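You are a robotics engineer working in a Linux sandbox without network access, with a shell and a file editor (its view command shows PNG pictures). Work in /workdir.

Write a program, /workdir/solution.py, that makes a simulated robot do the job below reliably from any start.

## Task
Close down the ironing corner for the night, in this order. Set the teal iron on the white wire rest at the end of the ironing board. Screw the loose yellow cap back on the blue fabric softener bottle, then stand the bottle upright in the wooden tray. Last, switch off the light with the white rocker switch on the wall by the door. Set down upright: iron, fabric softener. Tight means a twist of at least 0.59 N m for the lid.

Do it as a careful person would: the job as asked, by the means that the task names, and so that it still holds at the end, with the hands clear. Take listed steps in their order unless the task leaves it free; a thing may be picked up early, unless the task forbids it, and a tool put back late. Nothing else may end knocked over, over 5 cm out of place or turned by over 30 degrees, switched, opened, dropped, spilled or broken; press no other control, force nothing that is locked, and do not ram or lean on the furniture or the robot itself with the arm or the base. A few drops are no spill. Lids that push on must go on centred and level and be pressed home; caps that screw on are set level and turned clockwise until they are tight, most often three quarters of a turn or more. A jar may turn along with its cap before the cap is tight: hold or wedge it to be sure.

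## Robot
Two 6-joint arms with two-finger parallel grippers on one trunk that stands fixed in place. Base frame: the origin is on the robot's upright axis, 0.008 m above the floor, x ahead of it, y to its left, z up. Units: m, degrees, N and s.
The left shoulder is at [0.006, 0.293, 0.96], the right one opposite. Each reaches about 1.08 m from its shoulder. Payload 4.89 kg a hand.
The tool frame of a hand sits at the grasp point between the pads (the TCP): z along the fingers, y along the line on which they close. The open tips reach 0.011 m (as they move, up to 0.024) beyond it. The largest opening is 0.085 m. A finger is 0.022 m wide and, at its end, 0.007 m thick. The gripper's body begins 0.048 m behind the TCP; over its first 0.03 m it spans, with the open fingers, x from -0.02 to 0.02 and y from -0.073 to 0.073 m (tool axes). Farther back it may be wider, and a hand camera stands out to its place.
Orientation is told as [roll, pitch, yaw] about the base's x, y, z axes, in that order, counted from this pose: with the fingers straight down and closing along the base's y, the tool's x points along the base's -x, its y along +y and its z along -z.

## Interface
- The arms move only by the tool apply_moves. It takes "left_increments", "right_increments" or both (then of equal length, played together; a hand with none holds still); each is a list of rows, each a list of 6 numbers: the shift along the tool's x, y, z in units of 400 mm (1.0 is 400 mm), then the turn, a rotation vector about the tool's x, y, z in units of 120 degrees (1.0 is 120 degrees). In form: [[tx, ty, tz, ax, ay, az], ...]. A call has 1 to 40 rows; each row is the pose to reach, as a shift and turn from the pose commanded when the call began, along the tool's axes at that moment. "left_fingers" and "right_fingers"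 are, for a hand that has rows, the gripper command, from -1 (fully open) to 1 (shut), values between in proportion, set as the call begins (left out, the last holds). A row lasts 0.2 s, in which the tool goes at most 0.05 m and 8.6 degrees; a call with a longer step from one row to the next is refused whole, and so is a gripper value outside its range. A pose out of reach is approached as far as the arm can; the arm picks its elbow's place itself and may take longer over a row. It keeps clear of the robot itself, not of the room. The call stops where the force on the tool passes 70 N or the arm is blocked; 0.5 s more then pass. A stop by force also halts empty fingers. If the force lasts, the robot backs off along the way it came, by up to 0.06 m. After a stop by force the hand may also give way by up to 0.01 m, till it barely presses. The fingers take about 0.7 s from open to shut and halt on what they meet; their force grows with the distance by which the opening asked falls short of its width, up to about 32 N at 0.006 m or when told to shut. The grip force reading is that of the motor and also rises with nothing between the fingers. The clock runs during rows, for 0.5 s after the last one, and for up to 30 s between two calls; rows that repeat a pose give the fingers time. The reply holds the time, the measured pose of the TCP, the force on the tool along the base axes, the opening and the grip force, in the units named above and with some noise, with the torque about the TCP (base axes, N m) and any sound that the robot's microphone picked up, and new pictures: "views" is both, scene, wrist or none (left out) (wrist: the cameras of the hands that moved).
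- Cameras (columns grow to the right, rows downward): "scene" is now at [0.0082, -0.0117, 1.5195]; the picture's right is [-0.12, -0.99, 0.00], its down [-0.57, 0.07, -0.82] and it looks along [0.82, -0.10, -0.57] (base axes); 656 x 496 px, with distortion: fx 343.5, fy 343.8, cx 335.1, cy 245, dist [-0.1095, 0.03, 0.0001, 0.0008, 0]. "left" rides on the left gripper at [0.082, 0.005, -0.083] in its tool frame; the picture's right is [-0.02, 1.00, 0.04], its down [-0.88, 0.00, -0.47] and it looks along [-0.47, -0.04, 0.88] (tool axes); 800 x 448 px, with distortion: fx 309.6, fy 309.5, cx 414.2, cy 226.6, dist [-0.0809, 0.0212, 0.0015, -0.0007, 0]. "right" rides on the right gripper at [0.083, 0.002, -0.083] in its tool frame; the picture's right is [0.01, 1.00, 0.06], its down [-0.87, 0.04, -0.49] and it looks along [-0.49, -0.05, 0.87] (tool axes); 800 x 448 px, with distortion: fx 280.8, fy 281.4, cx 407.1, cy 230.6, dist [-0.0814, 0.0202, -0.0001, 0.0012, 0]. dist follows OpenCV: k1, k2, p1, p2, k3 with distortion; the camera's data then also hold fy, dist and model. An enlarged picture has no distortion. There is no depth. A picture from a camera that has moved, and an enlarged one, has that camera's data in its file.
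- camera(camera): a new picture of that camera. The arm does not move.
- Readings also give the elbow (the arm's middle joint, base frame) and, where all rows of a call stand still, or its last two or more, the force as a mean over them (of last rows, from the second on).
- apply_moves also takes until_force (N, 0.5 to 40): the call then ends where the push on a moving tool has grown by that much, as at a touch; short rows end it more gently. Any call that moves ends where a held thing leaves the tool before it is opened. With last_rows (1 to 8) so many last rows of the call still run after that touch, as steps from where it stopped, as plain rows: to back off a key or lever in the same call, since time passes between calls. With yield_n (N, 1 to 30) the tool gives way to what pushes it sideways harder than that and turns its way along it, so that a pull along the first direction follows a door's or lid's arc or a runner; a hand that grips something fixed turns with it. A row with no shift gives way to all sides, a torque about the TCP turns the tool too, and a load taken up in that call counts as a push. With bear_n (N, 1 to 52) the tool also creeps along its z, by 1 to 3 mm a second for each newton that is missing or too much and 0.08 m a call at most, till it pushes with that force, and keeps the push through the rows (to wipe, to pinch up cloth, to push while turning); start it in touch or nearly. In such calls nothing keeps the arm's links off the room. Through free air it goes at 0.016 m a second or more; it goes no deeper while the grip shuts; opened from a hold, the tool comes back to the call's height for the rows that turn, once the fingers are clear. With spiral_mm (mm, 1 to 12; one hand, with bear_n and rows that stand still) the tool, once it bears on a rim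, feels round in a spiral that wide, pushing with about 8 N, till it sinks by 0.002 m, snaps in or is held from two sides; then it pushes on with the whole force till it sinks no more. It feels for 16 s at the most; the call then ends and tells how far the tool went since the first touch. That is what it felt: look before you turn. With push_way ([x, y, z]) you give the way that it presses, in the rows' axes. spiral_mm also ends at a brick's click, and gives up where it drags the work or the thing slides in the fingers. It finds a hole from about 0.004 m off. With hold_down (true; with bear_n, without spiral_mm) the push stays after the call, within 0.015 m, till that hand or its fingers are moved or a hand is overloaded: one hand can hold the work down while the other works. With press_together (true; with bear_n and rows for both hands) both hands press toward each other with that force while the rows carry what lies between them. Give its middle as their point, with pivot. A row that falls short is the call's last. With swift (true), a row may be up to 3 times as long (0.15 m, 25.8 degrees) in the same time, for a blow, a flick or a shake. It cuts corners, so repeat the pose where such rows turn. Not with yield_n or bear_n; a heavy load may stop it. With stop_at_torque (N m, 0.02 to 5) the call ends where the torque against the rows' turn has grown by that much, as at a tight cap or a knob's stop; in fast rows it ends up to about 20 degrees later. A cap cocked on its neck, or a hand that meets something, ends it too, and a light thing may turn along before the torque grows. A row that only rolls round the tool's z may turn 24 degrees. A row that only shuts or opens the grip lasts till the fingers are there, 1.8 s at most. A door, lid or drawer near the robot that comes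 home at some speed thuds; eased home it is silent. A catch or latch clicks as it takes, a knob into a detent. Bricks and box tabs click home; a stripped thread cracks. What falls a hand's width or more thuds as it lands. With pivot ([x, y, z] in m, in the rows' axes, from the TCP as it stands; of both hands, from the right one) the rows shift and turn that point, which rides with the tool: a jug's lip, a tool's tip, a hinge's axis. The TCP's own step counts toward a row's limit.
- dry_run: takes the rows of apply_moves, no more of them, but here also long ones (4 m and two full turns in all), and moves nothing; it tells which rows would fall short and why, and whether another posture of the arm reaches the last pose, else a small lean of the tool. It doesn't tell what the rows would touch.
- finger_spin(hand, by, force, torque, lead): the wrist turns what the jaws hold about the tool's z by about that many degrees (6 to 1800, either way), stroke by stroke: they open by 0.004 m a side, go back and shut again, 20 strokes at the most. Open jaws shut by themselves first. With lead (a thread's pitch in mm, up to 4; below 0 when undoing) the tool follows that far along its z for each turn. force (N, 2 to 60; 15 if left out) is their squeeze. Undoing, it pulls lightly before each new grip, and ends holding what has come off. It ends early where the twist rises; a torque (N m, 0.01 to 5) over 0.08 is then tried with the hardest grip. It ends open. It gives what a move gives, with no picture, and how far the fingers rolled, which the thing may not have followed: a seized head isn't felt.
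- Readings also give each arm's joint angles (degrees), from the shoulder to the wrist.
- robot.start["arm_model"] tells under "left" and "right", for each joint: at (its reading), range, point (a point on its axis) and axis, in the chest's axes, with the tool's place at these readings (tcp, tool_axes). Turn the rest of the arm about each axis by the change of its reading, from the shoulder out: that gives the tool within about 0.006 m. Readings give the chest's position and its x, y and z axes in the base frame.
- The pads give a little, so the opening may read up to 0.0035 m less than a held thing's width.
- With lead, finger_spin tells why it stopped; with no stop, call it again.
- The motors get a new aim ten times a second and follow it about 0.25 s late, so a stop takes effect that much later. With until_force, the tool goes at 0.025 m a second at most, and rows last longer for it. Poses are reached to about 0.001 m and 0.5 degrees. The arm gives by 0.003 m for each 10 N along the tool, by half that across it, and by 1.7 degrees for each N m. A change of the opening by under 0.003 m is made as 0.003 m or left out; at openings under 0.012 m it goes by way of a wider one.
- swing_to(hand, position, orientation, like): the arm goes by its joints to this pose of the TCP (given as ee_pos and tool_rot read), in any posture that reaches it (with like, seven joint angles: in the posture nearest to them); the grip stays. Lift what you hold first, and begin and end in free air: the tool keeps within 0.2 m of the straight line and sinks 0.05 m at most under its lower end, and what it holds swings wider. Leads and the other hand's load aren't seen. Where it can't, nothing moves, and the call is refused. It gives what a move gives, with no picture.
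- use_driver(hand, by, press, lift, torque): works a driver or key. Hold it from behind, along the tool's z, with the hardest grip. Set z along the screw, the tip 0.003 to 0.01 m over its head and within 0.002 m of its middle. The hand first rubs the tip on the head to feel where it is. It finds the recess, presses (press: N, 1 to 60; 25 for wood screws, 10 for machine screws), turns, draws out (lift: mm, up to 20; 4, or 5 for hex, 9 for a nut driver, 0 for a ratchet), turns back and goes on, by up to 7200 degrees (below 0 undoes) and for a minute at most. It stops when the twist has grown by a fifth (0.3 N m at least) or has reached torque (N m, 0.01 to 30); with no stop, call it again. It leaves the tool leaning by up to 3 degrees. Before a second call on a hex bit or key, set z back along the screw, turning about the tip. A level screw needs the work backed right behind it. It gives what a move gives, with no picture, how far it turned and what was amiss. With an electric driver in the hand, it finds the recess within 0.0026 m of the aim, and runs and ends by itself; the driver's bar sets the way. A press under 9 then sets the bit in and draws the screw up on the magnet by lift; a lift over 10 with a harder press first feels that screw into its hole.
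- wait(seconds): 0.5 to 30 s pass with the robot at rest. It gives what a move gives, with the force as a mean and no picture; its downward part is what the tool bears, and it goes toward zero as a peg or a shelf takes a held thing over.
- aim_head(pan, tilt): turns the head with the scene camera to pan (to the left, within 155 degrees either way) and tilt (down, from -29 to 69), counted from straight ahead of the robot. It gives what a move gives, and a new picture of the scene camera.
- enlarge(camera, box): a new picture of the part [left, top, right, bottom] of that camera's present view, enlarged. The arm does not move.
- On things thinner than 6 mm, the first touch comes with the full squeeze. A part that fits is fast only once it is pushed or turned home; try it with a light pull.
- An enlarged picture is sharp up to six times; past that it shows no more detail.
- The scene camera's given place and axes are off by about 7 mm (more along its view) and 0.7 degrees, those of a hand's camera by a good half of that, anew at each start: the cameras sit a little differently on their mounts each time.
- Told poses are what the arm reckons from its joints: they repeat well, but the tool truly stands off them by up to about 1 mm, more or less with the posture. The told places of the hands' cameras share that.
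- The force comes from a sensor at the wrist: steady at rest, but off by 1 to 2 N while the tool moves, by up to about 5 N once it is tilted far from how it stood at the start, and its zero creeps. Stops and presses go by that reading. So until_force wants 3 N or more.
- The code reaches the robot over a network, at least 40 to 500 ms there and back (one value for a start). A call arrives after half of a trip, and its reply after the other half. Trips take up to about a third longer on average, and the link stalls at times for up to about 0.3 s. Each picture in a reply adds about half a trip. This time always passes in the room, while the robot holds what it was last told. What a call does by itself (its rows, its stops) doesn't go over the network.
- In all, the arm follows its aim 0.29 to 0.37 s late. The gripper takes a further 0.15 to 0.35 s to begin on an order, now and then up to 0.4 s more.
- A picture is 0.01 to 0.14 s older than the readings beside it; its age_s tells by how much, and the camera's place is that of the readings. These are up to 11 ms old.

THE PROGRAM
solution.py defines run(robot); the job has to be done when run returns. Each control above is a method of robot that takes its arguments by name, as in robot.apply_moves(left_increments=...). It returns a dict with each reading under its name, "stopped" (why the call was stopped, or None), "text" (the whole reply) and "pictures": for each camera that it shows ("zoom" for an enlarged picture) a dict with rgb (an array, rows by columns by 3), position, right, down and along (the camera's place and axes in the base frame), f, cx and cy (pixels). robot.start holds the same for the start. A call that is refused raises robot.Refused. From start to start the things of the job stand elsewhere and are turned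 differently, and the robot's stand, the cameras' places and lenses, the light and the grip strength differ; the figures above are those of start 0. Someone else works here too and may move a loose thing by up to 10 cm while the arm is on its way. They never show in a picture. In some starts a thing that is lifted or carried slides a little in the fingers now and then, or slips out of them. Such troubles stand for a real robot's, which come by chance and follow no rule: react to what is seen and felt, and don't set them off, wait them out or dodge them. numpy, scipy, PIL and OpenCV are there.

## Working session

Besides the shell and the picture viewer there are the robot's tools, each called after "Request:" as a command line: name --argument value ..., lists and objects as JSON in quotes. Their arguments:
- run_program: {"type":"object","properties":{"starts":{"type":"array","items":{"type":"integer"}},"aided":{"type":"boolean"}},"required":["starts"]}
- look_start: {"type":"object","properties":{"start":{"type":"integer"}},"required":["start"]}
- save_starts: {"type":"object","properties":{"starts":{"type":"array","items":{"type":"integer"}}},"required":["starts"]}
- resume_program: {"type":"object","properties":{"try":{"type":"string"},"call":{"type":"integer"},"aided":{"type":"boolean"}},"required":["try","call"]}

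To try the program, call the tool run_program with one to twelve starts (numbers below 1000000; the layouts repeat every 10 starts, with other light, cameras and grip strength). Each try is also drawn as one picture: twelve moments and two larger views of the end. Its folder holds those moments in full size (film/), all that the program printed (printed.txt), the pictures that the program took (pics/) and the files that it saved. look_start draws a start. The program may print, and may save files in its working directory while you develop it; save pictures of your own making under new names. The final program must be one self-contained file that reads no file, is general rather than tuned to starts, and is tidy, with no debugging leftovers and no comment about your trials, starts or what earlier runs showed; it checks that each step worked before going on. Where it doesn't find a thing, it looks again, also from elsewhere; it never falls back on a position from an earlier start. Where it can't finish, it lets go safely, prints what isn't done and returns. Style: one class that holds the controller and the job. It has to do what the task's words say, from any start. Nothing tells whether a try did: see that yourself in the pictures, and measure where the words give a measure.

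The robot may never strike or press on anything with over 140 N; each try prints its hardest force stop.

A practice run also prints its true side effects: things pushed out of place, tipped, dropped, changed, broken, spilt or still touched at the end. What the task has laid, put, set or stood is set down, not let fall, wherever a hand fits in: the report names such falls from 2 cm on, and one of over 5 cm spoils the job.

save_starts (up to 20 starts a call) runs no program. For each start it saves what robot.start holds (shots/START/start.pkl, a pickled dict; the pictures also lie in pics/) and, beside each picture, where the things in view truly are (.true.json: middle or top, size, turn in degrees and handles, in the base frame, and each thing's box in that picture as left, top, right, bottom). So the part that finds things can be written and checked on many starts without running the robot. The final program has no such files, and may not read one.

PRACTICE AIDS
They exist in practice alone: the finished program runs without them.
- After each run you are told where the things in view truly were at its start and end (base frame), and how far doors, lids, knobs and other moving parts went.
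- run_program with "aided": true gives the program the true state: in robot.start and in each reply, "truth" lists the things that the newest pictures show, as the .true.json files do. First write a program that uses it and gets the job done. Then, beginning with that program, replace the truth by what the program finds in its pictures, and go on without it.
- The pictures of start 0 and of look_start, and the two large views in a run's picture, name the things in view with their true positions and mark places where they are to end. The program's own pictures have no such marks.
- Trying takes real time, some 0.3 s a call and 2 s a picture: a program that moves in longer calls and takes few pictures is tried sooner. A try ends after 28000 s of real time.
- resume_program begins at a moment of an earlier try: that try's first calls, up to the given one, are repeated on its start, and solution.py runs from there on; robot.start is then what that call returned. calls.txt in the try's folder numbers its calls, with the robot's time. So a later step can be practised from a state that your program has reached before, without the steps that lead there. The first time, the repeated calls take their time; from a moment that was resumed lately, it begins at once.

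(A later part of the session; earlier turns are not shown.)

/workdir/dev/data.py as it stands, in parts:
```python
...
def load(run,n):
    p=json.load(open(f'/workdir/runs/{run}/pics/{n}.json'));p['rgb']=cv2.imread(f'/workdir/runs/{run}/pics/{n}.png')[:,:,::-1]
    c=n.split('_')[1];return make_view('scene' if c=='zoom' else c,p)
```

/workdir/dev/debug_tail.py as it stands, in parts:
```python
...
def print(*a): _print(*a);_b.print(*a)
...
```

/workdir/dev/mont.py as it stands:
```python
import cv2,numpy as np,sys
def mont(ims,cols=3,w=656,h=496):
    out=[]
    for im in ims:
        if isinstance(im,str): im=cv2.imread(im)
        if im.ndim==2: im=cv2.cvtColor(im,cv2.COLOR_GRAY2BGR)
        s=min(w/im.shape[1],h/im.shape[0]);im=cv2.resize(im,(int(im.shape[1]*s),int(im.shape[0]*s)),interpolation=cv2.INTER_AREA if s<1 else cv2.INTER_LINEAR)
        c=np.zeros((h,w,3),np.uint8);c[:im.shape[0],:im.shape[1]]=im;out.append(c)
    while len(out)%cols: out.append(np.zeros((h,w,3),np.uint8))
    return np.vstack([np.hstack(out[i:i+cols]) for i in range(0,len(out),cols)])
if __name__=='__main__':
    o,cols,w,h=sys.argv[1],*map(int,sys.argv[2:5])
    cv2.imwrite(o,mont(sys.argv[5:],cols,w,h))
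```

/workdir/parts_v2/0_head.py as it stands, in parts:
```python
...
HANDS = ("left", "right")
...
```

```bash
cd /workdir && cat dev/debug_tail.py dev/slides.py dev/show.py dev/t_moved.py dev/replay.py; ls runs | tail -30
```

```text
# ---- development only
import builtins as _b
_out=[]
def _print(*a): _out.append(' '.join(map(str,a)))
def print(*a): _print(*a);_b.print(*a)
import time as _t, pickle as _p, traceback as _tb
_N={'iron':'iron','bottle':'fabric softener','cap':'lid','tray':'guest amenity tray'}
class _Proxy:
    def __init__(s,robot):
        s._r=robot;s.start=robot.start;s.Refused=robot.Refused;s.log=[('start',{},s.slim(robot.start))];s.T={};s.n=0;s.note(robot.start)
    def slim(s,r):
        r=dict(r);r['pictures']={k:dict(p,rgb=None) for k,p in (r.get('pictures') or {}).items()};return r
    def note(s,r):
        t=r.get('truth')
        for x in ((t['things'] if isinstance(t,dict) else t) or []):
            o=s.T.get(x['name']);s.T[x['name']]=x
            if o and x['name'] in _N.values() and not (x['name']=='lid' and s.job.cap_tight) and 'centre' in x and 'centre' in o and (norm(np.subtract(x['centre'],o['centre']))>0.004 or abs(x.get('tilt',0)-o.get('tilt',0))>2):
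                _print('      TRUE',x['name'],o['centre'],'->',x['centre'],'yaw',o.get('yaw'),x.get('yaw'),'tilt',x.get('tilt'))
    def __getattr__(s,name):
        def f(**k):
            s.n+=1
            try: r=getattr(s._r,name)(**k)
            except s.Refused as e:
                s.log.append((name,k,str(e)));_print('   #',s.n,'REFUSED',e);raise
            s.log.append((name,k,s.slim(r)));s.note(r)
            h=k.get('hand') or ('left' if 'left_increments' in k else 'right')
            extra={a:b for a,b in r.items() if not a.startswith(('left','right','chest','head','pict','truth','text','time','stopp'))}
            if name in('camera','enlarge'): return r
            if r.get('stopped') or extra or name=='finger_spin' or (name=='apply_moves' and len(k)>1):
                _print('   #',s.n,r.get('time_s'),h,{a:b for a,b in k.items() if 'incr' not in a},r.get(h+'_ee_pos'),'F',r.get(h+'_ft_force'),'w',r.get(h+'_grip_width'),(r.get('stopped') or '')[:110],extra or '')
            return r
        return f
def _report(job,px,tag):
    out=[]
    for n,th in job.things.items():
        t=px.T.get(_N[n])
        if t:
            c=np.array(t.get('centre',t.get('top')),float);B=job.body(n);e=apply(th['pose'],UP*B[:,2].max()/2);e[2]=apply(th['pose'],B)[:,2].min()
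            c[2]=t['foot_top_z'][0] if 'foot_top_z' in t else c[2]-.006
            out.append(f"{n} {((e-c)*1000).round(1)} {0 if n=='cap' else (yaw_of(th['pose'])-t['yaw']+90)%(360 if n=='iron' else 180)-90:.0f}d m{th.get('match',0):.2f}")
        else: out.append(f"{n} {(apply(inv(job.board),th['pose'][:3,3])*1000).round()} {yaw_of(inv(job.board)@th['pose']):.0f}d t{tilt_of(th['pose']):.0f} m{th.get('match',0):.2f}")
    _print('     ',tag,' | '.join(out))
def _instrument(job,px):
    def wrap(name):
        f=getattr(job,name)
        def g(*a,**k):
            t0=_t.process_time()
            if name not in('observe','plan_move'): _print(' >',name,[x for x in a if isinstance(x,str)],'call',px.n)
            r=f(*a,**k)
            if name=='observe': _report(job,px,f"#{px.n} "+' '.join(n[0]+('!MOVED' if d else '') for n,d in sorted(r.items())))
            if name=='survey': _report(job,px,str({n:t['size'].round(3).tolist()[:2] for n,t in job.things.items()}))
            if name=='plan_move':
                B=inv(job.board);_print('      plan',a[0],r[0],'grasp',Rotation.from_matrix((B@job.things[a[0]]['pose']@r[1])[:3,:3]).as_euler('ZXY',degrees=True).round(),'goal',(B@r[2])[:3,3].round(3),round(yaw_of(B@r[2])),f'{_t.process_time()-t0:.1f}s')
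            return r
        setattr(job,name,g)
    for n in ('survey','rest_iron','close_bottle','seat_cap','tighten_cap','stow_bottle','switch_off','take','lift','set_down','observe','plan_move','side_views','check_load','right_cap','right_thing'):
        if hasattr(job,n): wrap(n)
def run(robot):
    np.set_printoptions(precision=3,suppress=True,linewidth=200)
    px=_Proxy(robot);t0=_t.process_time()
    try:
        job=IroningCorner(px);_instrument(job,px);px.job=job;globals()['_job']=job
        if '_hook' in globals(): _hook(job,px)
        job.run()
    finally:
        print('cpu',round(_t.process_time()-t0),'calls',px.n,'pictures',sum(len(r['pictures']) for _,_,r in px.log if isinstance(r,dict)))
        if getattr(robot,'offline',False) is True: _b.print('\n'.join(_out))
        else:
            _p.dump(px.log,open('log.pkl','wb'));open('debug.txt','w').write('\n'.join(_out)+'\n')
            _p.dump({k:getattr(job,k,None) for k in ('mounts','board','switch','things')},open('job.pkl','wb'))
exec(open('dev/data.py').read())
N={'iron':0.029,'fabric softener':0.042,'lid':0.049}
for run in sorted(glob.glob(f'runs/{sys.argv[1]}_*')):
    L=pickle.load(open(run+'/log.pkl','rb'));print(run);held={};last={}
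    for i,(c,k,r) in enumerate(L):
        if not isinstance(r,dict): continue
        t=r.get('truth');T={x['name']:x for x in ((t['things'] if isinstance(t,dict) else t) or [])}
        for n,x in T.items():
            p=x.get('centre',x.get('top'))
            if n in last and (n in N or 'tray' in n) and not held and norm(np.subtract(p,last[n])[:2])>0.012: print('   MOVED',i,n,last[n],p)
            last[n]=p
        if 'left_ee_pos' not in r: continue
        for h in HANDS:
            tool=twist(np.r_[r[h+'_ee_pos'],Rotation.from_euler('xyz',r[h+'_tool_rot'],degrees=True).as_rotvec()])@pose(nod=180)
            if k.get(h+'_fingers')==1:
                n=min(N,key=lambda n:abs(N[n]-r[h+'_grip_width']));held[h]=[n,None,r['time_s'],0]
            if k.get(h+'_fingers')==-1: held.pop(h,None)
            if h in held and held[h][0] in T:
                x=T[held[h][0]];rel=apply(inv(tool),x['centre'])*1000;tl=x.get('tilt',0)
                if held[h][1] is None: held[h][1]=rel
                if norm(rel-held[h][1])>3.5 or abs(tl-held[h][3])>2 or (r.get('stopped') and k.get('until_force') in (None,5)):
                    print('  ',i,held[h][0],f"t+{r['time_s']-held[h][2]:.1f}",(rel-held[h][1]).round(1),'tilt',tl,'F',r[h+'_ft_force'],'w',r[h+'_grip_width'],r[h+'_finger_force'],(r.get('stopped') or '')[:100],r.get('heard',''));held[h][1]=rel;held[h][3]=tl
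exec(open('dev/data.py').read())
run,a,b,h=sys.argv[1:5];L=pickle.load(open(f'runs/{run}/log.pkl','rb'))
for i in range(int(a),min(int(b)+1,len(L))):
    c,k,r=L[i]
    if not isinstance(r,dict): print(i,c,r);continue
    t=r.get('truth');T={x['name']:x for x in ((t['things'] if isinstance(t,dict) else t) or [])}
    print(i,c[:6],{x:(len(y) if 'incr' in x else y) for x,y in k.items()},r.get('time_s'),r.get(h+'_ee_pos'),'F',r.get(h+'_ft_force'),'T',r.get(h+'_wrist_torque'),r.get(h+'_grip_width'),r.get(h+'_finger_force'),[(T[n]['centre'],T[n].get('yaw'),T[n].get('tilt')) for n in sys.argv[5:] if n in T],(r.get('stopped') or '')[:60],r.get('heard',''))
exec(open('dev/replay.py').read())
rng=np.random.default_rng(0)
def share(views,name,th):
    pts=apply(th['pose'],COLOURED[name]*th['size'])
    return max([ (f['hull']&~f['hidden']).sum()/max(1,cv2.contourArea(cv2.convexHull(np.clip(project(f['view'],pts)[0],-3000,3000).astype(np.float32)))) for f in patches(views,name,[th],CORE[name][1])],default=0)
rows=[]
for run in sys.argv[2:]:
    try: job,P=replay(run)
    except Exception as e: print(run,e);continue
    if job.board is None: continue
    sizes={n:job.things.get(n,{'size':np.ones(3)})['size'] for n in NAMES};capped=False
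    for k,(i,c,mk,T,s) in enumerate(P):
        if c!='zoom' or i<37 or k>=len(P)-1: continue
        V=[mk()]
        if P[k-1][0]==i-1 and P[k-1][1] in HANDS: V.insert(0,P[k-1][2]())
        elif rng.random()<.7: continue
        for n,tn in NAMES.items():
            t=T.get(tn)
            if not t: continue
            if n=='cap' and t['centre'][2]>job.board[2,3]+.03: continue
            if n!='tray' and t['foot_top_z'][0]>job.board[2,3]+.009: continue
            th=job.stood(n,{'pose':pose(t.get('centre',t.get('top')),t['yaw']),'size':sizes[n]})
            for d in (0,rng.choice([.015,.025,.05,.1])):
                a=rng.random()*6.28;known=rated(V,n,dict(th,pose=shifted(th['pose'],(d or .0015)*np.array([np.cos(a),np.sin(a),0]))))
                thing=match_thing(V,n,[known])
                if thing['match']<WELL_SEEN:
                    found=find_thing(V,n,apply(job.board,BOARD_SPOTS),known['size'],rise=0.004)
                    if found['match']>thing['match']+.04: thing=match_thing(V,n,[job.stood(n,found)])
                shift=norm(apply(thing['pose'],SOLID[n])-apply(known['pose'],SOLID[n]),axis=1).max()
                rows.append(dict(run=run,i=i,n=n,d=d,nv=len(V),km=known['match'],m=thing['match'],shift=shift,share=share(V,n,thing),err=gap(thing['pose'],th['pose'])[0],ang=gap(thing['pose'],th['pose'])[1],file=V[-1]['file']))
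    pickle.dump(rows,open(sys.argv[1],'wb'))
exec(open('/workdir/dev/data.py').read())
NAMES={'iron':'iron','bottle':'fabric softener','cap':'lid','tray':'guest amenity tray'}
def replay(run):
    "job, and a list of (call index, view maker, truth so far, state)"
    L=pickle.load(open(f'runs/{run}/log.pkl','rb'));J=pickle.load(open(f'runs/{run}/job.pkl','rb'))
    files=[f for f in sorted(glob.glob(f'runs/{run}/pics/*.png')) if '/000_' not in f]
    class R: pass
    r=R();r.start=dict(L[0][2],pictures={});r.Refused=KeyError
    job=IroningCorner(r);job.__dict__.update(J)
    job.boxes += [(job.board, *box) for box in BOARD_BOXES];job.walls += [(job.switch, *box) for box in WALL_BOXES]
    out=[];T={};state=L[0][2];k=0
    for i,(c,a,rep) in enumerate(L):
        if not isinstance(rep,dict): continue
        t=rep.get('truth');T=dict(T,**{x['name']:x for x in ((t['things'] if isinstance(t,dict) else t) or [])})
        if 'left_ee_pos' in rep: state=rep
        if i==0: continue
        for cam,p in rep['pictures'].items():
            if k>=len(files): break
            f=files[k];k+=1;assert cam in f,(cam,f)
            def mk(f=f,p=p,cam=cam,state=state):
                job.state=state;v=job.view_of('scene' if cam=='zoom' else cam,dict(p,rgb=cv2.imread(f)[:,:,::-1]));v['file']=f;return v
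            out.append((i,cam,mk,T,state))
    return job,out
def paint(v):
    im=v['rgb'][:,:,::-1].copy()//2
    for n,c in {'dark':(60,60,60),'iron':(0,127,0),'bottle':(127,0,0),'cap':(0,127,127),'tray':(0,0,127)}.items(): im[v['masks'][n]]+=np.uint8(c)
    return im
016_start26
016_start41
016_start42
016_start43
016_start44
016_start45
016_start46
016_start47
016_start48
016_start49
016_start50051
017_start45
017_start48
018_start45
019_start45
020_start45
021_start45
022_start45
023_start32
023_start37
023_start50
023_start51
023_start52
023_start53
023_start54
023_start55
023_start56
023_start57
023_start58
023_start59
```

```bash
cd /workdir && cat runs/023_start50/printed.txt | head -60; python3 dev/slides.py 023 | head -80
```

```text
Trying to screw the cap on the bottle: the bottle no longer hangs in the fingers.
Trying to screw the cap on the bottle: the bottle no longer hangs in the fingers.
Trying to screw the cap on the bottle: the left arm stopped (stopped in row 12 (left hand): the force on the tool changed by as much as was asked; the commanded pose now lies on the row's line, as far along as the tool got).
Trying to stand the bottle in the tray: the bottle slipped out of the fingers.
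Trying to stand the bottle in the tray: the bottle slipped out of the fingers.
The ironing corner is closed down.
cpu 42 calls 352 pictures 118
runs/023_start32
   MOVED 45 iron [0.524, 0.119, 0.955] [0.61, 0.084, 0.955]
   102 fabric softener t+8.1 [0.6 0.5 2.7] tilt 0 F [0.7, -0.3, -8.1] w 0.0407 31.8 stopped in row 9 (left hand): the force on the tool changed by as much as was asked; the commanded p 
   169 lid t+46.5 [-272.5   -1.8  -99.1] tilt 0 F [-1.7, -1.6, 5.3] w 0.0636 32.5  
   170 lid t+48.9 [ 31.1 -19.1 -85.4] tilt 0 F [-1.8, -1.9, 4.9] w 0.0636 32.6  
   171 lid t+52.1 [ -29.1 -134.6   80.2] tilt 0 F [-2.1, -2.4, 5.2] w 0.0636 32.2  
   172 lid t+53.2 [5.6 0.  2.1] tilt 0 F [-1.8, -1.7, 5.8] w 0.0636 32.2  
   173 lid t+55.7 [19.7  0.2  7.2] tilt 0 F [-2.0, -0.9, 3.6] w 0.0636 32.1 stopped in row 9 (left hand): the force on the tool changed by as much as was asked; the commanded p 
   175 lid t+24.5 [-0.7 -0.2  0.6] tilt 0 F [1.3, 0.5, 0.7] w 0.0496 31.9 stopped in row 5 (left hand): it sank and bears again, or is held from two sides; the commanded pose 
   175 lid t+65.4 [28.9  1.8  7.5] tilt 0 F [-2.8, -0.7, 2.7] w 0.0636 32.2 stopped in row 5 (left hand): it sank and bears again, or is held from two sides; the commanded pose 
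   179 lid t+57.9 [2.1 0.8 1.6] tilt 0 F [0.6, 0.1, -0.1] w 0.0729 0.1 the twist at the wrist rose to the torque asked for 
   179 lid t+98.8 [1.6 0.1 4.9] tilt 0 F [-4.2, -2.4, 3.2] w 0.0636 31.7 the twist at the wrist rose to the torque asked for 
   267 iron t+3.6 [ 205.9   45.5 -279.7] tilt 1 F [-0.8, 0.1, 0.0] w 0.0 26.5  
   268 iron t+7.4 [ 138.7  -82.6 -351.8] tilt 1 F [-0.4, 0.6, -0.7] w 0.0 26.7  
   269 iron t+8.8 [-44.9   0.3 -20.5] tilt 1 F [-0.3, 1.0, -0.9] w 0.0 26.9  
   271 iron t+11.3 [ 19.6  11.  -47.7] tilt 1 F [0.2, 1.0, -0.7] w 0.0 26.6  
   272 iron t+13.8 [  9.7   3.1 -21.2] tilt 1 F [0.1, 0.8, -0.8] w 0.0 26.4 stopped in row 9 (right hand): the force on the tool changed by as much as was asked; the commanded  click
   274 iron t+16.5 [-31.8 -13.9  72.1] tilt 1 F [0.0, 0.8, -1.2] w 0.0 26.7  
runs/023_start37
   89 fabric softener t+4.6 [ 8.7  0.3 18.3] tilt 0 F [-2.4, 2.0, 0.6] w 0.0439 1.1 stopped in row 3 (left hand): the force on the tool changed by as much as was asked; the commanded p 
   170 lid t+48.5 [-271.8    0.5  -97.5] tilt 0 F [3.4, 0.7, -1.3] w 0.0637 35.6  
   171 lid t+9.4 [ 0.4 -0.4 -5.1] tilt 0 F [-1.2, -0.4, 0.1] w 0.0488 34.6  
   171 lid t+52.2 [  59.7   24.6 -183.3] tilt 0 F [3.7, 0.8, -1.6] w 0.0637 35.0  
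   172 lid t+53.5 [ 3.6 -0.8  1.9] tilt 0 F [3.8, 0.4, -1.2] w 0.0637 34.9  
   173 lid t+57.5 [54.8  1.  18.7] tilt 0 F [4.5, 1.8, -3.2] w 0.0637 35.4 stopped in row 16 (left hand): the force on the tool changed by as much as was asked; the commanded  
   177 lid t+48.4 [-1.7  0.5  2. ] tilt 0 F [-0.7, -0.8, -0.1] w 0.0723 0.1 the twist at the wrist rose to the torque asked for 
   177 lid t+91.2 [ 2.1 -0.5  4.2] tilt 0 F [0.5, 2.6, -4.0] w 0.0634 33.5 the twist at the wrist rose to the torque asked for 
   227 iron t+3.5 [ 377.9  -42.1 -521.8] tilt 1 F [-0.9, 3.6, -0.2] w 0.0 26.2  
   228 iron t+5.0 [-44.8   0.1 -20.9] tilt 1 F [-0.6, 3.7, -1.1] w 0.0 26.2  
   230 iron t+7.8 [ 23.5  16.8 -48.4] tilt 1 F [-1.2, 3.5, -0.9] w 0.0 26.6  
   231 iron t+10.5 [  9.7   7.9 -19.5] tilt 1 F [-2.9, 5.0, -1.0] w 0.0 26.5 stopped in row 9 (right hand): the force on the tool changed by as much as was asked; the commanded  click
   233 iron t+13.5 [-30.6 -25.7  64.9] tilt 1 F [-0.7, 3.8, -0.4] w 0.0 26.0  
runs/023_start50
   87 fabric softener t+1.9 [ 7.2  0.2 16.6] tilt 0 F [0.3, 0.9, -4.4] w 0.0426 30.4  
   89 fabric softener t+14.3 [-13.3   6.2   3.6] tilt 8 F [3.3, 2.1, -0.6] w 0.0433 30.8  
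   114 fabric softener t+1.7 [ 6.7  0.3 18. ] tilt 0 F [0.1, 0.4, -1.4] w 0.0426 30.2  
   142 fabric softener t+11.2 [ 3.8 -0.2  4.3] tilt 1 F [0.6, 0.3, -8.3] w 0.0426 28.2 stopped in row 12 (left hand): the force on the tool changed by as much as was asked; the commanded  
   224 lid t+54.7 [-271.9    2.3  -99.1] tilt 0 F [-1.2, 0.7, 0.5] w 0.0638 30.1  
   225 lid t+58.9 [  67.2  -25.4 -184.7] tilt 0 F [-0.8, 1.0, 0.7] w 0.0638 30.0  
   227 lid t+64.4 [52.6 -2.2 18.7] tilt 0 F [-1.1, 2.2, 1.2] w 0.0635 30.2 stopped in row 15 (left hand): the force on the tool changed by as much as was asked; the commanded  
   231 lid t+50.3 [0.8 0.8 2.5] tilt 0 F [0.5, 0.0, -0.4] w 0.073 0.1 the twist at the wrist rose to the torque asked for 
   231 lid t+99.3 [ 1.7 -0.1  4.5] tilt 0 F [-3.1, 1.7, 0.7] w 0.0631 28.9 the twist at the wrist rose to the torque asked for 
   262 lid t+10.7 [29.8  1.8 37.6] tilt 0 F [1.3, 0.0, 1.0] w 0.0498 0.1 stopped in row 10 (left hand): the force on the tool changed by as much as was asked; the commanded  
   290 lid t+19.0 [29.7  0.3 37.9] tilt 0 F [0.6, 0.1, 1.1] w 0.0486 0.0 stopped in row 4 (left hand): the force on the tool changed by as much as was asked; the commanded p 
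   342 iron t+3.7 [ 349.2   44.1 -505.1] tilt 1 F [-1.5, 1.7, 0.6] w 0.0 21.3  
   343 iron t+5.4 [-42.4   0.2 -19.8] tilt 1 F [-1.1, 1.5, 0.2] w 0.0 21.2  
   345 iron t+8.7 [ 23.7  17.  -49.3] tilt 1 F [-1.4, 2.4, -0.1] w 0.0 20.7  
   346 iron t+11.5 [  9.    8.1 -19.2] tilt 1 F [-4.0, 3.3, -1.1] w 0.0 21.2 stopped in row 9 (right hand): the force on the tool changed by as much as was asked; the commanded  click
   348 iron t+15.0 [-31.6 -24.   67. ] tilt 1 F [-1.0, 1.0, 0.9] w 0.0 20.9  
runs/023_start51
   54 iron t+2.0 [ 0.1 -0.1 24.6] tilt 0 F [-0.8, 0.8, 1.4] w 0.0296 33.8  
   56 iron t+4.3 [ 1.4  2.3 -0.5] tilt 3 F [0.3, 1.5, -5.6] w 0.0296 34.3 stopped in row 3 (left hand): the force on the tool changed by as much as was asked; the commanded p 
   81 iron t+5.2 [-1.6 -1.1 20.3] tilt 0 F [-2.2, -1.8, 1.1] w 0.0308 1.0 stopped in row 4 (left hand): the force on the tool changed by as much as was asked; the commanded p 
   195 lid t+47.5 [-253.3   -1.2 -143.6] tilt 0 F [-2.6, 0.0, -0.1] w 0.0636 34.0  
   196 lid t+51.0 [ -27.2 -156.7   43.8] tilt 0 F [-2.6, 0.0, -0.2] w 0.0636 33.6  
   198 lid t+55.1 [26.  -0.1 14.9] tilt 0 F [-2.2, -0.1, -0.2] w 0.0636 32.8 stopped in row 11 (left hand): the force on the tool changed by as much as was asked; the commanded  
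   200 lid t+22.2 [-0.2  0.4 -3.5] tilt 0 F [0.3, 0.2, 0.5] w 0.0488 31.8 stopped in row 5 (left hand): it sank and bears again, or is held from two sides; the commanded pose 
   200 lid t+64.1 [26.1 -3.2 12.4] tilt 0 F [-1.8, 0.0, -0.1] w 0.0636 33.2 stopped in row 5 (left hand): it sank and bears again, or is held from two sides; the commanded pose 
   204 lid t+56.4 [-0.3  1.9  2. ] tilt 0 F [-0.6, 0.6, 0.0] w 0.0725 0.2 the twist at the wrist rose to the torque asked for 
   204 lid t+98.3 [-0.6 -1.5  7.8] tilt 0 F [-3.0, -1.5, 1.0] w 0.0628 30.3 the twist at the wrist rose to the torque asked for 
   250 iron t+3.3 [ 307.2  -71.8 -545.5] tilt 1 F [0.7, 2.6, -0.4] w 0.0 27.3  
   251 iron t+4.7 [-43.4  -0.1 -20.4] tilt 1 F [0.9, 3.2, -0.4] w 0.0 27.8  
   253 iron t+7.4 [ 23.5  17.9 -50. ] tilt 1 F [0.5, 3.1, -0.8] w 0.0 27.4  
   254 iron t+10.0 [  8.7   8.8 -17.5] tilt 1 F [-0.9, 5.0, -1.5] w 0.0 27.3 stopped in row 10 (right hand): the force on the tool changed by as much as was asked; the commanded click
   256 iron t+12.8 [-30.5 -27.2  63.8] tilt 1 F [1.5, 2.7, -0.5] w 0.0 27.8  
runs/023_start52
   56 iron t+4.9 [ 1.5 -0.3 22.4] tilt 0 F [-2.8, -2.9, 2.2] w 0.0316 2.0 stopped in row 5 (left hand): the force on the tool changed by as much as was asked; the commanded p 
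   171 lid t+45.4 [-271.7    0.1  -98.4] tilt 0 F [-1.2, -1.1, 2.0] w 0.064 25.7  
   172 lid t+47.8 [ 29.4 -18.2 -83.2] tilt 0 F [-0.3, -0.5, 1.5] w 0.064 25.5  
   173 lid t+50.8 [ -29.7 -133.6   83.9] tilt 1 F [0.1, 0.3, 1.2] w 0.064 26.4  
   175 lid t+54.5 [24.4 -0.3  8.9] tilt 0 F [-1.1, -0.8, 1.4] w 0.064 26.0 stopped in row 9 (left hand): the force on the tool changed by as much as was asked; the commanded p 
   177 lid t+23.3 [0.4 0.  0.1] tilt 0 F [-0.9, 0.9, 1.1] w 0.0491 25.7 stopped in row 5 (left hand): it sank and bears again, or is held from two sides; the commanded pose 
   177 lid t+63.2 [28.2 -1.9  9.9] tilt 0 F [-0.3, -0.3, 1.0] w 0.064 25.9 stopped in row 5 (left hand): it sank and bears again, or is held from two sides; the commanded pose 
   181 lid t+56.4 [-1.8 -0.9  1. ] tilt 0 F [0.0, 0.2, 0.2] w 0.0737 0.0 the twist at the wrist rose to the torque asked for 
   181 lid t+96.3 [3.  0.  0.5] tilt 0 F [-2.1, 2.6, 1.2] w 0.064 25.6 the twist at the wrist rose to the torque asked for 
   228 iron t+3.8 [ 343.8  -34.9 -630.8] tilt 1 F [0.2, 1.3, 1.9] w 0.0 19.5  
   229 iron t+5.0 [-44.6   0.  -20.5] tilt 1 F [-0.3, 0.4, 1.3] w 0.0 19.5  
   231 iron t+7.5 [ 22.1   8.7 -51.1] tilt 1 F [-0.4, 0.9, 1.4] w 0.0 19.7  
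   232 iron t+9.8 [  9.6   1.2 -19.4] tilt 1 F [-1.5, 2.1, 1.6] w 0.0 19.6 stopped in row 9 (right hand): the force on the tool changed by as much as was asked; the commanded  click
   234 iron t+12.4 [-33.1 -11.5  68.2] tilt 1 F [0.2, 0.7, 1.5] w 0.0 20.1  Exception ignored on flushing sys.stdout:
BrokenPipeError: [Errno 32] Broken pipe
```

```bash
cd /workdir && python3 dev/show.py 023_start50 84 96 left "fabric softener"; echo; python3 dev/show.py 023_start50 112 120 left "fabric softener"; echo; python3 dev/show.py 023_start50 138 150 left "fabric softener"; echo;  python3 dev/show.py 023_start50 256 266 left "fabric softener"; echo; python3 dev/show.py 023_start50 283 294 left "fabric softener"; echo; python3 dev/show.py 023_start51 52 60 left iron; ls runs/023_start50; cat runs/023_start50/*.txt | grep -i -E "fall|drop|side" | head
```

```text
84 camera {'camera': 'left'} None None F None T None None None [([0.863, 0.174, 1.003], 129.0, 0)]  
85 enlarg {'camera': 'scene', 'box': [165, 130, 443, 363]} None None F None T None None None [([0.863, 0.174, 1.003], 129.0, 0)]  
86 apply_ {'left_increments': 2, 'left_fingers': 1.0} 185.2 [0.8611, 0.1734, 1.121] F [0.6, -0.4, 0.2] T [-0.09, 0.03, -0.02] 0.0426 29.7 [([0.863, 0.174, 1.003], 129.0, 0)]  
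87 apply_ {'left_increments': 3} 187.1 [0.8612, 0.1744, 1.1391] F [0.3, 0.9, -4.4] T [-0.04, -0.02, 0.0] 0.0426 30.4 [([0.862, 0.175, 1.003], 128.0, 0)]  
88 wait {'seconds': 0.5} 188.6 [0.8613, 0.1744, 1.1391] F [0.3, 0.8, -5.1] T [-0.04, 0.01, 0.0] 0.0426 30.5 [([0.862, 0.175, 1.003], 128.0, 0)]  
89 apply_ {'left_increments': 17, 'until_force': 5} 199.5 [0.6977, 0.001, 1.1397] F [3.3, 2.1, -0.6] T [0.36, -0.25, -0.01] 0.0433 30.8 [([0.715, -0.002, 1.005], 77.0, 8)]  
90 apply_ {'left_increments': 13, 'until_force': 4} 201.2 [0.6977, 0.0007, 1.1397] F [3.1, 1.5, 0.1] T [0.17, -0.1, -0.03] 0.0433 30.6 [([0.715, -0.002, 1.005], 77.0, 8)] stopped in row 4 (left hand): the force on the tool changed  
91 wait {'seconds': 0.5} 202.8 [0.6973, 0.0004, 1.1398] F [3.5, 2.0, -0.2] T [0.31, -0.29, -0.02] 0.0433 30.9 [([0.715, -0.002, 1.005], 77.0, 8)]  
92 apply_ {'left_increments': 2, 'left_fingers': -1.0} 205.0 [0.697, 0.0003, 1.1396] F [0.7, 0.5, -0.1] T [-0.09, 0.1, -0.04] 0.0851 0.0 [([0.734, -0.006, 1.003], 77.0, 0)]  
93 apply_ {'left_increments': 4} 206.9 [0.6804, 0.0149, 1.2004] F [0.6, 0.5, -0.4] T [-0.1, 0.08, 0.0] 0.0851 0.1 [([0.734, -0.006, 1.003], 77.0, 0)]  
94 apply_ {'left_increments': 3} 208.6 [0.6804, 0.0157, 1.2312] F [1.2, 0.6, 0.3] T [-0.1, 0.18, -0.04] 0.0851 0.1 [([0.734, -0.006, 1.003], 77.0, 0)]  
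95 apply_ {'left_increments': 19} 213.6 [0.3346, 0.3241, 1.4503] F [0.3, 0.1, -0.7] T [-0.02, 0.02, 0.02] 0.0851 0.1 [([0.734, -0.006, 1.003], 77.0, 0)]  
96 enlarg {'camera': 'scene', 'box': [165, 148, 443, 363]} None None F None T None None None [([0.734, -0.006, 1.003], 77.0, 0)]  

112 enlarg {'camera': 'scene', 'box': [165, 149, 443, 363]} None None F None T None None None [([0.734, -0.006, 1.003], 77.0, 0)]  
113 apply_ {'left_increments': 2, 'left_fingers': 1.0} 247.3 [0.7335, -0.0055, 1.1209] F [0.3, -0.9, 0.1] T [-0.09, 0.0, -0.01] 0.0426 30.2 [([0.734, -0.005, 1.003], 77.0, 0)]  
114 apply_ {'left_increments': 3} 249.0 [0.7338, -0.0048, 1.1401] F [0.1, 0.4, -1.4] T [0.03, -0.05, 0.04] 0.0426 30.2 [([0.734, -0.004, 1.003], 77.0, 0)]  
115 wait {'seconds': 0.5} 250.5 [0.7337, -0.0048, 1.1401] F [-0.2, 0.6, -1.0] T [0.01, -0.05, 0.03] 0.0426 29.7 [([0.734, -0.004, 1.003], 77.0, 0)]  
116 apply_ {'left_increments': 13, 'until_force': 4} 252.3 [0.7334, -0.0043, 1.14] F [-0.1, 0.4, 0.5] T [-0.03, -0.13, 0.05] 0.0426 30.4 [([0.734, -0.004, 1.003], 77.0, 0)] stopped in row 4 (left hand): the force on the tool changed  
117 wait {'seconds': 0.5} 253.7 [0.7335, -0.0051, 1.1401] F [0.3, 1.2, 0.6] T [0.01, -0.05, 0.03] 0.0426 30.2 [([0.734, -0.004, 1.003], 77.0, 0)]  
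118 apply_ {'left_increments': 2, 'left_fingers': -1.0} 255.8 [0.7335, -0.0051, 1.14] F [0.0, -0.5, 0.5] T [0.04, -0.02, 0.03] 0.0851 0.1 [([0.733, -0.003, 1.003], 77.0, 0)]  
119 apply_ {'left_increments': 4} 257.7 [0.7119, -0.0121, 1.201] F [0.3, 0.8, 0.0] T [-0.11, 0.01, -0.02] 0.0851 0.1 [([0.733, -0.003, 1.003], 77.0, 0)]  
120 apply_ {'left_increments': 3} 259.4 [0.7119, -0.0117, 1.231] F [0.3, 0.3, 0.1] T [-0.07, 0.01, 0.03] 0.0851 0.0 [([0.733, -0.003, 1.003], 77.0, 0)]  

138 enlarg {'camera': 'scene', 'box': [165, 149, 443, 363]} None None F None T None None None [([0.733, -0.003, 1.003], 77.0, 0)]  
139 apply_ {'left_increments': 2, 'left_fingers': 1.0} 298.8 [0.7323, -0.0031, 1.1209] F [0.8, -0.6, 0.8] T [-0.1, 0.07, 0.01] 0.0429 29.2 [([0.733, -0.003, 1.003], 77.0, 0)]  
140 apply_ {'left_increments': 3} 300.5 [0.733, -0.0021, 1.1399] F [0.6, 0.4, -8.8] T [-0.06, 0.04, 0.01] 0.0426 28.8 [([0.734, -0.002, 1.023], 77.0, 0)]  
141 wait {'seconds': 0.5} 301.9 [0.7329, -0.0022, 1.1402] F [0.7, 0.3, -8.8] T [-0.06, 0.06, 0.02] 0.0426 28.5 [([0.734, -0.002, 1.023], 77.0, 0)]  
142 apply_ {'left_increments': 14, 'until_force': 5} 310.0 [0.5761, 0.0441, 1.1403] F [0.6, 0.3, -8.3] T [-0.05, 0.14, 0.01] 0.0426 28.2 [([0.575, 0.044, 1.017], 41.0, 1)] stopped in row 12 (left hand): the force on the tool changed 
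143 wait {'seconds': 0.5} 311.4 [0.5759, 0.0437, 1.1399] F [0.8, 0.3, -8.4] T [-0.08, 0.1, -0.01] 0.0426 27.9 [([0.575, 0.044, 1.016], 41.0, 1)]  
144 apply_ {'left_increments': 13, 'until_force': 9.9} 313.9 [0.5756, 0.043, 1.127] F [1.0, -0.1, -5.5] T [-0.07, 0.09, -0.01] 0.0426 28.3 [([0.575, 0.043, 1.004], 41.0, 1)] stopped in row 8 (left hand): the force on the tool changed  
145 wait {'seconds': 0.5} 315.3 [0.5757, 0.0429, 1.127] F [0.7, 0.2, -6.1] T [-0.05, 0.15, 0.01] 0.0426 28.1 [([0.575, 0.043, 1.004], 41.0, 1)]  
146 apply_ {'left_increments': 2, 'left_fingers': -1.0} 317.5 [0.5755, 0.0435, 1.1268] F [1.1, 0.3, 0.6] T [-0.04, 0.18, 0.01] 0.0851 0.1 [([0.573, 0.043, 1.003], 42.0, 0)]  
147 apply_ {'left_increments': 4} 319.4 [0.555, 0.0526, 1.1882] F [1.0, 0.6, 0.1] T [-0.13, 0.15, -0.03] 0.0851 0.1 [([0.573, 0.043, 1.003], 42.0, 0)]  
148 apply_ {'left_increments': 3} 321.2 [0.555, 0.0524, 1.2311] F [1.0, -0.2, -0.4] T [-0.02, 0.1, 0.01] 0.0851 0.1 [([0.573, 0.043, 1.003], 42.0, 0)]  
149 apply_ {'left_increments': 15} 325.6 [0.33, 0.3215, 1.4497] F [0.6, 0.6, -0.4] T [-0.08, 0.09, 0.04] 0.0851 0.1 [([0.573, 0.043, 1.003], 42.0, 0)]  
150 enlarg {'camera': 'scene', 'box': [165, 173, 443, 363]} None None F None T None None None [([0.573, 0.043, 1.003], 42.0, 0)]  

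256 camera {'camera': 'left'} None None F None T None None None [([0.545, 0.055, 1.003], 28.0, 0)]  
257 enlarg {'camera': 'scene', 'box': [165, 173, 443, 363]} None None F None T None None None [([0.545, 0.055, 1.003], 28.0, 0)]  
258 apply_ {'left_increments': 2, 'left_fingers': 1.0} 565.2 [0.5439, 0.0562, 1.1204] F [0.8, 0.0, 0.3] T [-0.07, 0.29, -0.14] 0.0498 31.3 [([0.545, 0.055, 1.003], 28.0, 0)]  
259 apply_ {'left_increments': 3} 567.0 [0.544, 0.0562, 1.1403] F [2.0, 0.2, -8.3] T [-0.06, 0.27, -0.14] 0.0498 30.5 [([0.546, 0.055, 1.023], 28.0, 0)]  
260 wait {'seconds': 0.5} 568.4 [0.5438, 0.0562, 1.1405] F [2.1, 0.1, -8.2] T [-0.05, 0.29, -0.14] 0.0498 31.0 [([0.546, 0.055, 1.023], 28.0, 0)]  
261 apply_ {'left_increments': 3, 'until_force': 5} 570.8 [0.5442, 0.0556, 1.167] F [1.5, 0.1, -8.2] T [-0.06, 0.22, -0.08] 0.0498 30.7 [([0.546, 0.055, 1.05], 28.0, 0)]  
262 apply_ {'left_increments': 18, 'until_force': 5} 575.9 [0.6115, 0.1102, 1.1684] F [1.3, 0.0, 1.0] T [-0.02, 0.27, -0.05] 0.0498 0.1 [([0.615, 0.11, 1.003], 40.0, 0)] stopped in row 10 (left hand): the force on the tool changed 
263 wait {'seconds': 0.5} 577.5 [0.6118, 0.1102, 1.1683] F [1.5, 0.1, 0.9] T [-0.06, 0.28, -0.06] 0.0 24.2 [([0.615, 0.11, 1.003], 40.0, 0)]  
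264 apply_ {'left_increments': 2, 'left_fingers': -1.0} 579.8 [0.6118, 0.1102, 1.1683] F [1.4, 0.1, 0.9] T [-0.05, 0.27, -0.06] 0.0851 0.0 [([0.615, 0.11, 1.003], 40.0, 0)]  
265 apply_ {'left_increments': 4} 581.7 [0.5775, 0.1345, 1.2179] F [1.4, -0.8, 0.9] T [0.06, 0.21, 0.0] 0.0851 0.0 [([0.615, 0.11, 1.003], 40.0, 0)]  
266 apply_ {'left_increments': 2} 583.3 [0.577, 0.1341, 1.231] F [1.7, -0.1, 0.4] T [-0.05, 0.23, -0.08] 0.0851 0.0 [([0.615, 0.11, 1.003], 40.0, 0)]  

283 camera {'camera': 'left'} None None F None T None None None [([0.615, 0.11, 1.003], 40.0, 0)]  
284 enlarg {'camera': 'scene', 'box': [165, 171, 443, 363]} None None F None T None None None [([0.615, 0.11, 1.003], 40.0, 0)]  
285 apply_ {'left_increments': 2, 'left_fingers': 1.0} 618.4 [0.6134, 0.111, 1.1204] F [1.6, 0.1, 0.6] T [-0.06, 0.26, -0.12] 0.0486 29.6 [([0.615, 0.11, 1.003], 40.0, 0)]  
286 apply_ {'left_increments': 3} 620.1 [0.6139, 0.1102, 1.1405] F [1.6, -0.3, -8.7] T [-0.06, 0.19, -0.09] 0.0486 29.2 [([0.615, 0.109, 1.023], 40.0, 0)]  
287 wait {'seconds': 0.5} 621.6 [0.6139, 0.1102, 1.1405] F [1.8, -0.4, -8.8] T [-0.05, 0.21, -0.09] 0.0486 29.6 [([0.615, 0.109, 1.023], 39.0, 0)]  
288 apply_ {'left_increments': 3, 'until_force': 5} 624.0 [0.6136, 0.1105, 1.1675] F [1.6, 0.4, -8.6] T [-0.11, 0.22, -0.16] 0.0486 29.0 [([0.615, 0.109, 1.05], 39.0, 0)]  
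289 apply_ {'left_increments': 15, 'until_force': 5} 633.9 [0.7812, 0.2447, 1.1678] F [0.6, 0.3, -8.1] T [-0.12, 0.1, -0.04] 0.0486 29.6 [([0.783, 0.245, 1.05], 70.0, 0)]  
290 apply_ {'left_increments': 15, 'until_force': 5} 637.4 [0.8234, 0.2788, 1.1685] F [0.6, 0.1, 1.1] T [-0.09, 0.12, -0.02] 0.0486 0.0 [([0.827, 0.279, 1.003], 77.0, 0)] stopped in row 4 (left hand): the force on the tool changed  
291 wait {'seconds': 0.5} 638.9 [0.8233, 0.2788, 1.168] F [0.5, -0.1, 1.1] T [-0.06, 0.12, 0.01] 0.0 21.7 [([0.828, 0.279, 1.003], 77.0, 0)]  
292 apply_ {'left_increments': 2, 'left_fingers': -1.0} 641.5 [0.8233, 0.2788, 1.168] F [0.5, -0.2, 1.0] T [-0.05, 0.11, 0.02] 0.0851 0.1 [([0.828, 0.279, 1.003], 77.0, 0)]  
293 apply_ {'left_increments': 4} 643.4 [0.782, 0.286, 1.2175] F [1.1, -0.2, 0.7] T [-0.04, 0.17, 0.02] 0.0851 0.0 [([0.828, 0.279, 1.003], 77.0, 0)]  
294 apply_ {'left_increments': 2} 645.0 [0.7821, 0.2862, 1.2312] F [1.1, 0.4, 0.7] T [-0.11, 0.18, -0.03] 0.0851 0.0 [([0.828, 0.279, 1.003], 77.0, 0)]  

52 enlarg {'camera': 'scene', 'box': [143, 154, 352, 383]} None None F None T None None None [([0.498, 0.057, 0.959], 125.0, 0)]  
53 apply_ {'left_increments': 2, 'left_fingers': 1.0} 100.9 [0.4914, 0.0653, 1.0095] F [2.0, 1.5, 1.4] T [0.21, 0.24, 0.01] 0.0289 33.6 [([0.498, 0.057, 0.959], 125.0, 0)]  
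54 apply_ {'left_increments': 3} 102.9 [0.4914, 0.0652, 1.0341] F [-0.8, 0.8, 1.4] T [0.05, -0.29, 0.14] 0.0296 33.8 [([0.498, 0.057, 0.959], 125.0, 0)]  
55 wait {'seconds': 0.5} 104.0 [0.4914, 0.0652, 1.0341] F [-0.4, 0.3, 2.4] T [0.02, -0.25, -0.12] 0.0296 33.7 [([0.498, 0.057, 0.959], 125.0, 0)]  
56 apply_ {'left_increments': 13, 'until_force': 4} 105.2 [0.4914, 0.0659, 1.0356] F [0.3, 1.5, -5.6] T [-0.29, -0.01, -0.02] 0.0296 34.3 [([0.499, 0.06, 0.961], 125.0, 3)] stopped in row 3 (left hand): the force on the tool changed  
57 wait {'seconds': 0.5} 106.4 [0.4916, 0.0656, 1.0355] F [-0.1, 0.9, -8.4] T [-0.12, -0.01, 0.0] 0.0296 33.7 [([0.499, 0.059, 0.961], 125.0, 3)]  
58 apply_ {'left_increments': 2, 'left_fingers': -1.0} 108.9 [0.491, 0.0656, 1.0354] F [-0.3, 0.0, -0.3] T [-0.01, -0.02, -0.01] 0.085 0.0 [([0.501, 0.062, 0.959], 125.0, 0)]  
59 apply_ {'left_increments': 4} 110.5 [0.4909, 0.0656, 1.0997] F [0.0, 0.0, -0.3] T [-0.01, 0.01, -0.01] 0.085 0.0 [([0.501, 0.062, 0.959], 125.0, 0)]  
60 apply_ {'left_increments': 6} 112.6 [0.4907, 0.0647, 1.2424] F [-0.3, 0.2, -0.4] T [-0.02, -0.04, -0.02] 0.085 0.1 [([0.501, 0.062, 0.959], 125.0, 0)]  
calls.txt
debug.txt
film
film.png
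job.pkl
log.pkl
pics
printed.txt
solution.py
 > side_views ['left', 'bottle'] call 197
 > side_views ['left', 'tray'] call 297
```

```bash
cd /workdir && cat > dev/loads.py <<'E'
exec(open('dev/data.py').read())
W={'iron':[],'bottle':[]};R={'iron':[],'bottle':[]}
for run in sorted(glob.glob('runs/01[3-6]_*')+glob.glob('runs/02[3-9]_*')):
    try: L=pickle.load(open(run+'/log.pkl','rb'))
    except Exception: continue
    held={};prev=None
    for i,(c,k,r) in enumerate(L):
        if not isinstance(r,dict) or 'left_ee_pos' not in r: continue
        for h in HANDS:
            if k.get(h+'_fingers')==1 and 0.02<r[h+'_grip_width']<0.055: held[h]=dict(n='iron' if r[h+'_grip_width']<.035 else 'bottle',tare=prev[h+'_ft_force'][2],w=None,l=[])
            if (k.get(h+'_fingers')==-1 or (h+'_increments' in k and k.get('until_force',5)!=5)) and h in held:
                x=held.pop(h)
                if x['w'] is not None and x['w']>3:
                    W[x['n']].append(round(x['w'],1));R[x['n']]+= [(round(l/x['w'],2),run[5:],j) for l,j in x['l']]
            if h in held:
                l=held[h]['tare']-r[h+'_ft_force'][2]
                if held[h]['w'] is None:
                    if c=='wait': held[h]['w']=l
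                else: held[h]['l'].append((l,i))
        prev=r
for n in W: print(n,sorted(W[n]));print(sorted(R[n])[:22],sorted(R[n])[-3:])
E
python3 dev/loads.py
```

```text
iron [12.0, 12.4, 12.4, 12.5, 12.6, 12.7, 12.8, 12.9, 12.9, 13.0, 13.0, 13.1, 13.1, 13.3, 13.4, 13.6, 13.8]
[(-0.24, '023_start52', 57), (-0.14, '023_start52', 56), (-0.09, '023_start51', 81), (0.01, '023_start51', 82), (0.93, '023_start59', 56), (0.94, '023_start53', 56), (0.95, '023_start53', 57), (0.95, '023_start59', 57), (0.97, '023_start56', 96), (0.97, '023_start59', 115), (0.98, '023_start50', 56), (0.98, '023_start50', 57), (0.98, '023_start51', 108), (0.98, '023_start54', 55), (0.98, '023_start56', 97), (0.98, '023_start58', 56), (0.98, '023_start59', 114), (0.99, '023_start51', 109), (0.99, '023_start52', 84), (1.0, '023_start52', 83), (1.0, '023_start58', 57), (1.0, '023_start59', 84)] [(1.04, '023_start32', 69), (1.04, '023_start59', 113), (1.05, '023_start59', 112)]
bottle [5.1, 8.0, 8.2, 8.3, 8.3, 8.8, 8.8, 8.9, 8.9, 8.9, 8.9, 9.0, 9.0, 9.1, 9.1, 9.1, 9.1, 9.2, 9.3, 9.3, 9.4, 9.5, 9.5, 9.6, 9.6, 9.7, 9.7, 9.8, 9.8, 9.9]
[(-0.35, '023_start37', 90), (-0.2, '023_start37', 89), (-0.11, '023_start50', 262), (-0.1, '023_start50', 263), (-0.05, '023_start50', 290), (-0.05, '023_start50', 291), (0.12, '023_start50', 89), (0.84, '023_start58', 90), (0.85, '023_start37', 208), (0.86, '023_start58', 117), (0.86, '023_start58', 118), (0.88, '023_start58', 89), (0.88, '023_start59', 243), (0.9, '023_start53', 184), (0.9, '023_start59', 242), (0.9, '023_start59', 244), (0.91, '023_start51', 142), (0.91, '023_start52', 212), (0.91, '023_start53', 183), (0.91, '023_start54', 188), (0.92, '023_start32', 102), (0.92, '023_start32', 103)] [(1.07, '023_start54', 88), (1.07, '023_start59', 148), (1.12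, '023_start59', 147)]
```

```bash
cd /workdir && grep -n -E "MOVED|TRUE" runs/023_start{32,50,57,59}/debug.txt | cut -c1-260 | grep -v -E "TRUE (lid|fabric|iron).*\] -> \[[0-9., -]*, 1\.[0-9]*\]" | head -70
```

```text
runs/023_start32/debug.txt:9:      TRUE iron [0.524, 0.119, 0.955] -> [0.61, 0.084, 0.955] yaw -57.0 -57.0 tilt 0
runs/023_start32/debug.txt:11:      #48 b c i!MOVED t iron [0.5 0.1 2.6] -0d m0.90 | bottle [-0.4  0.6  2.6] -0d m0.96 | cap [-0.5  0.3  2.6] 0d m0.94 | tray [0.8 1.1 2.6] -1d m0.94
runs/023_start32/debug.txt:21:      TRUE iron [0.61, 0.084, 0.955] -> [0.61, 0.085, 0.975] yaw -57.0 -57.0 tilt 0
runs/023_start32/debug.txt:22:      TRUE iron [0.61, 0.084, 0.975] -> [0.453, -0.043, 0.975] yaw -57.0 -42.0 tilt 0
runs/023_start32/debug.txt:26:      TRUE iron [0.454, -0.043, 0.976] -> [0.454, -0.043, 0.937] yaw -42.0 -42.0 tilt 1
runs/023_start32/debug.txt:60:      #127 b c i!MOVED t iron [-12.8  -2.    3.6] -8d m0.92 | bottle [-1.3 -0.4  2.6] 3d m0.96 | cap [0.5 0.3 2.6] 0d m0.94 | tray [0.8 1.1 2.6] -1d m0.90
runs/023_start32/debug.txt:95:      #196 b i!MOVED t iron [ 0.9 -1.1  3.6] -1d m0.92 | bottle [ 0.5 -3.4  2.6] 2d m0.91 | tray [0.8 1.1 2.6] -1d m0.87
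runs/023_start32/debug.txt:105:      TRUE iron [0.453, -0.044, 0.937] -> [0.452, -0.043, 0.957] yaw -42.0 -42.0 tilt 1
runs/023_start32/debug.txt:106:      TRUE iron [0.452, -0.044, 0.956] -> [0.453, -0.043, 0.976] yaw -42.0 -42.0 tilt 1
runs/023_start32/debug.txt:111:      TRUE iron [0.454, -0.044, 0.976] -> [0.453, -0.043, 0.937] yaw -42.0 -42.0 tilt 1
runs/023_start50/debug.txt:15:      TRUE iron [0.698, -0.072, 0.947] -> [0.697, -0.072, 0.967] yaw -40.0 -40.0 tilt 0
runs/023_start50/debug.txt:16:      TRUE iron [0.698, -0.072, 0.967] -> [0.523, -0.14, 0.967] yaw -40.0 -45.0 tilt 0
runs/023_start50/debug.txt:20:      TRUE iron [0.523, -0.14, 0.967] -> [0.523, -0.139, 0.929] yaw -45.0 -45.0 tilt 1
runs/023_start50/debug.txt:44:      #96 b!MOVED c i t iron [-0.1  0.5  0.3] 1d m0.89 | bottle [-3.8  1.3 -0.7] 1d m0.97 | cap [-0.7  1.2 -0.7] 0d m0.91 | tray [-1.6  0.7 -0.7] 0d m0.95
runs/023_start57/debug.txt:8:      TRUE iron [0.695, 0.196, 0.957] -> [0.649, 0.21, 0.957] yaw -41.0 -41.0 tilt 0
runs/023_start57/debug.txt:9:      TRUE iron [0.649, 0.21, 0.957] -> [0.634, 0.214, 0.957] yaw -41.0 -41.0 tilt 0
runs/023_start57/debug.txt:10:      #44 b c i!MOVED t iron [-0.5 -0.9  0.3] -0d m0.93 | bottle [-1.1  0.2  0.3] 0d m0.95 | cap [-2.   0.6  0.3] 0d m0.89 | tray [-2.5 -0.8  0.3] 0d m0.95
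runs/023_start57/debug.txt:20:      TRUE iron [0.634, 0.214, 0.957] -> [0.634, 0.214, 0.977] yaw -41.0 -41.0 tilt 0
runs/023_start57/debug.txt:21:      TRUE iron [0.634, 0.214, 0.976] -> [0.568, 0.052, 0.978] yaw -41.0 -39.0 tilt 0
runs/023_start57/debug.txt:25:      TRUE iron [0.568, 0.052, 0.978] -> [0.568, 0.051, 0.939] yaw -39.0 -39.0 tilt 0
runs/023_start59/debug.txt:15:      TRUE iron [0.579, -0.009, 0.96] -> [0.579, -0.01, 0.98] yaw -61.0 -61.0 tilt 0
runs/023_start59/debug.txt:16:      TRUE iron [0.579, -0.01, 0.979] -> [0.525, -0.05, 0.975] yaw -61.0 -58.0 tilt 0
runs/023_start59/debug.txt:20:      TRUE iron [0.525, -0.05, 0.975] -> [0.525, -0.05, 0.96] yaw -58.0 -58.0 tilt 0
runs/023_start59/debug.txt:35:      TRUE iron [0.525, -0.051, 0.96] -> [0.524, -0.051, 0.98] yaw -58.0 -58.0 tilt 0
runs/023_start59/debug.txt:36:      TRUE iron [0.525, -0.051, 0.98] -> [0.52, -0.054, 0.973] yaw -58.0 -57.0 tilt 1
runs/023_start59/debug.txt:40:      TRUE iron [0.52, -0.054, 0.973] -> [0.521, -0.054, 0.96] yaw -57.0 -57.0 tilt 0
runs/023_start59/debug.txt:43:      TRUE iron [0.52, -0.054, 0.96] -> [0.595, -0.054, 0.96] yaw -57.0 -57.0 tilt 0
runs/023_start59/debug.txt:44:      #93 b c i!MOVED t iron [ 0.4 -0.1  1.3] -1d m0.95 | bottle [0.9 1.  1.3] 1d m0.96 | cap [0.7 0.8 1.3] 0d m0.96 | tray [2.2 0.2 1.3] 0d m0.96
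runs/023_start59/debug.txt:56:      TRUE iron [0.595, -0.054, 0.96] -> [0.595, -0.054, 0.979] yaw -57.0 -57.0 tilt 0
runs/023_start59/debug.txt:61:      TRUE iron [0.424, -0.128, 1.007] -> [0.425, -0.128, 0.979] yaw -50.0 -50.0 tilt 0
runs/023_start59/debug.txt:65:      TRUE iron [0.425, -0.128, 0.98] -> [0.424, -0.127, 0.941] yaw -50.0 -50.0 tilt 1
```

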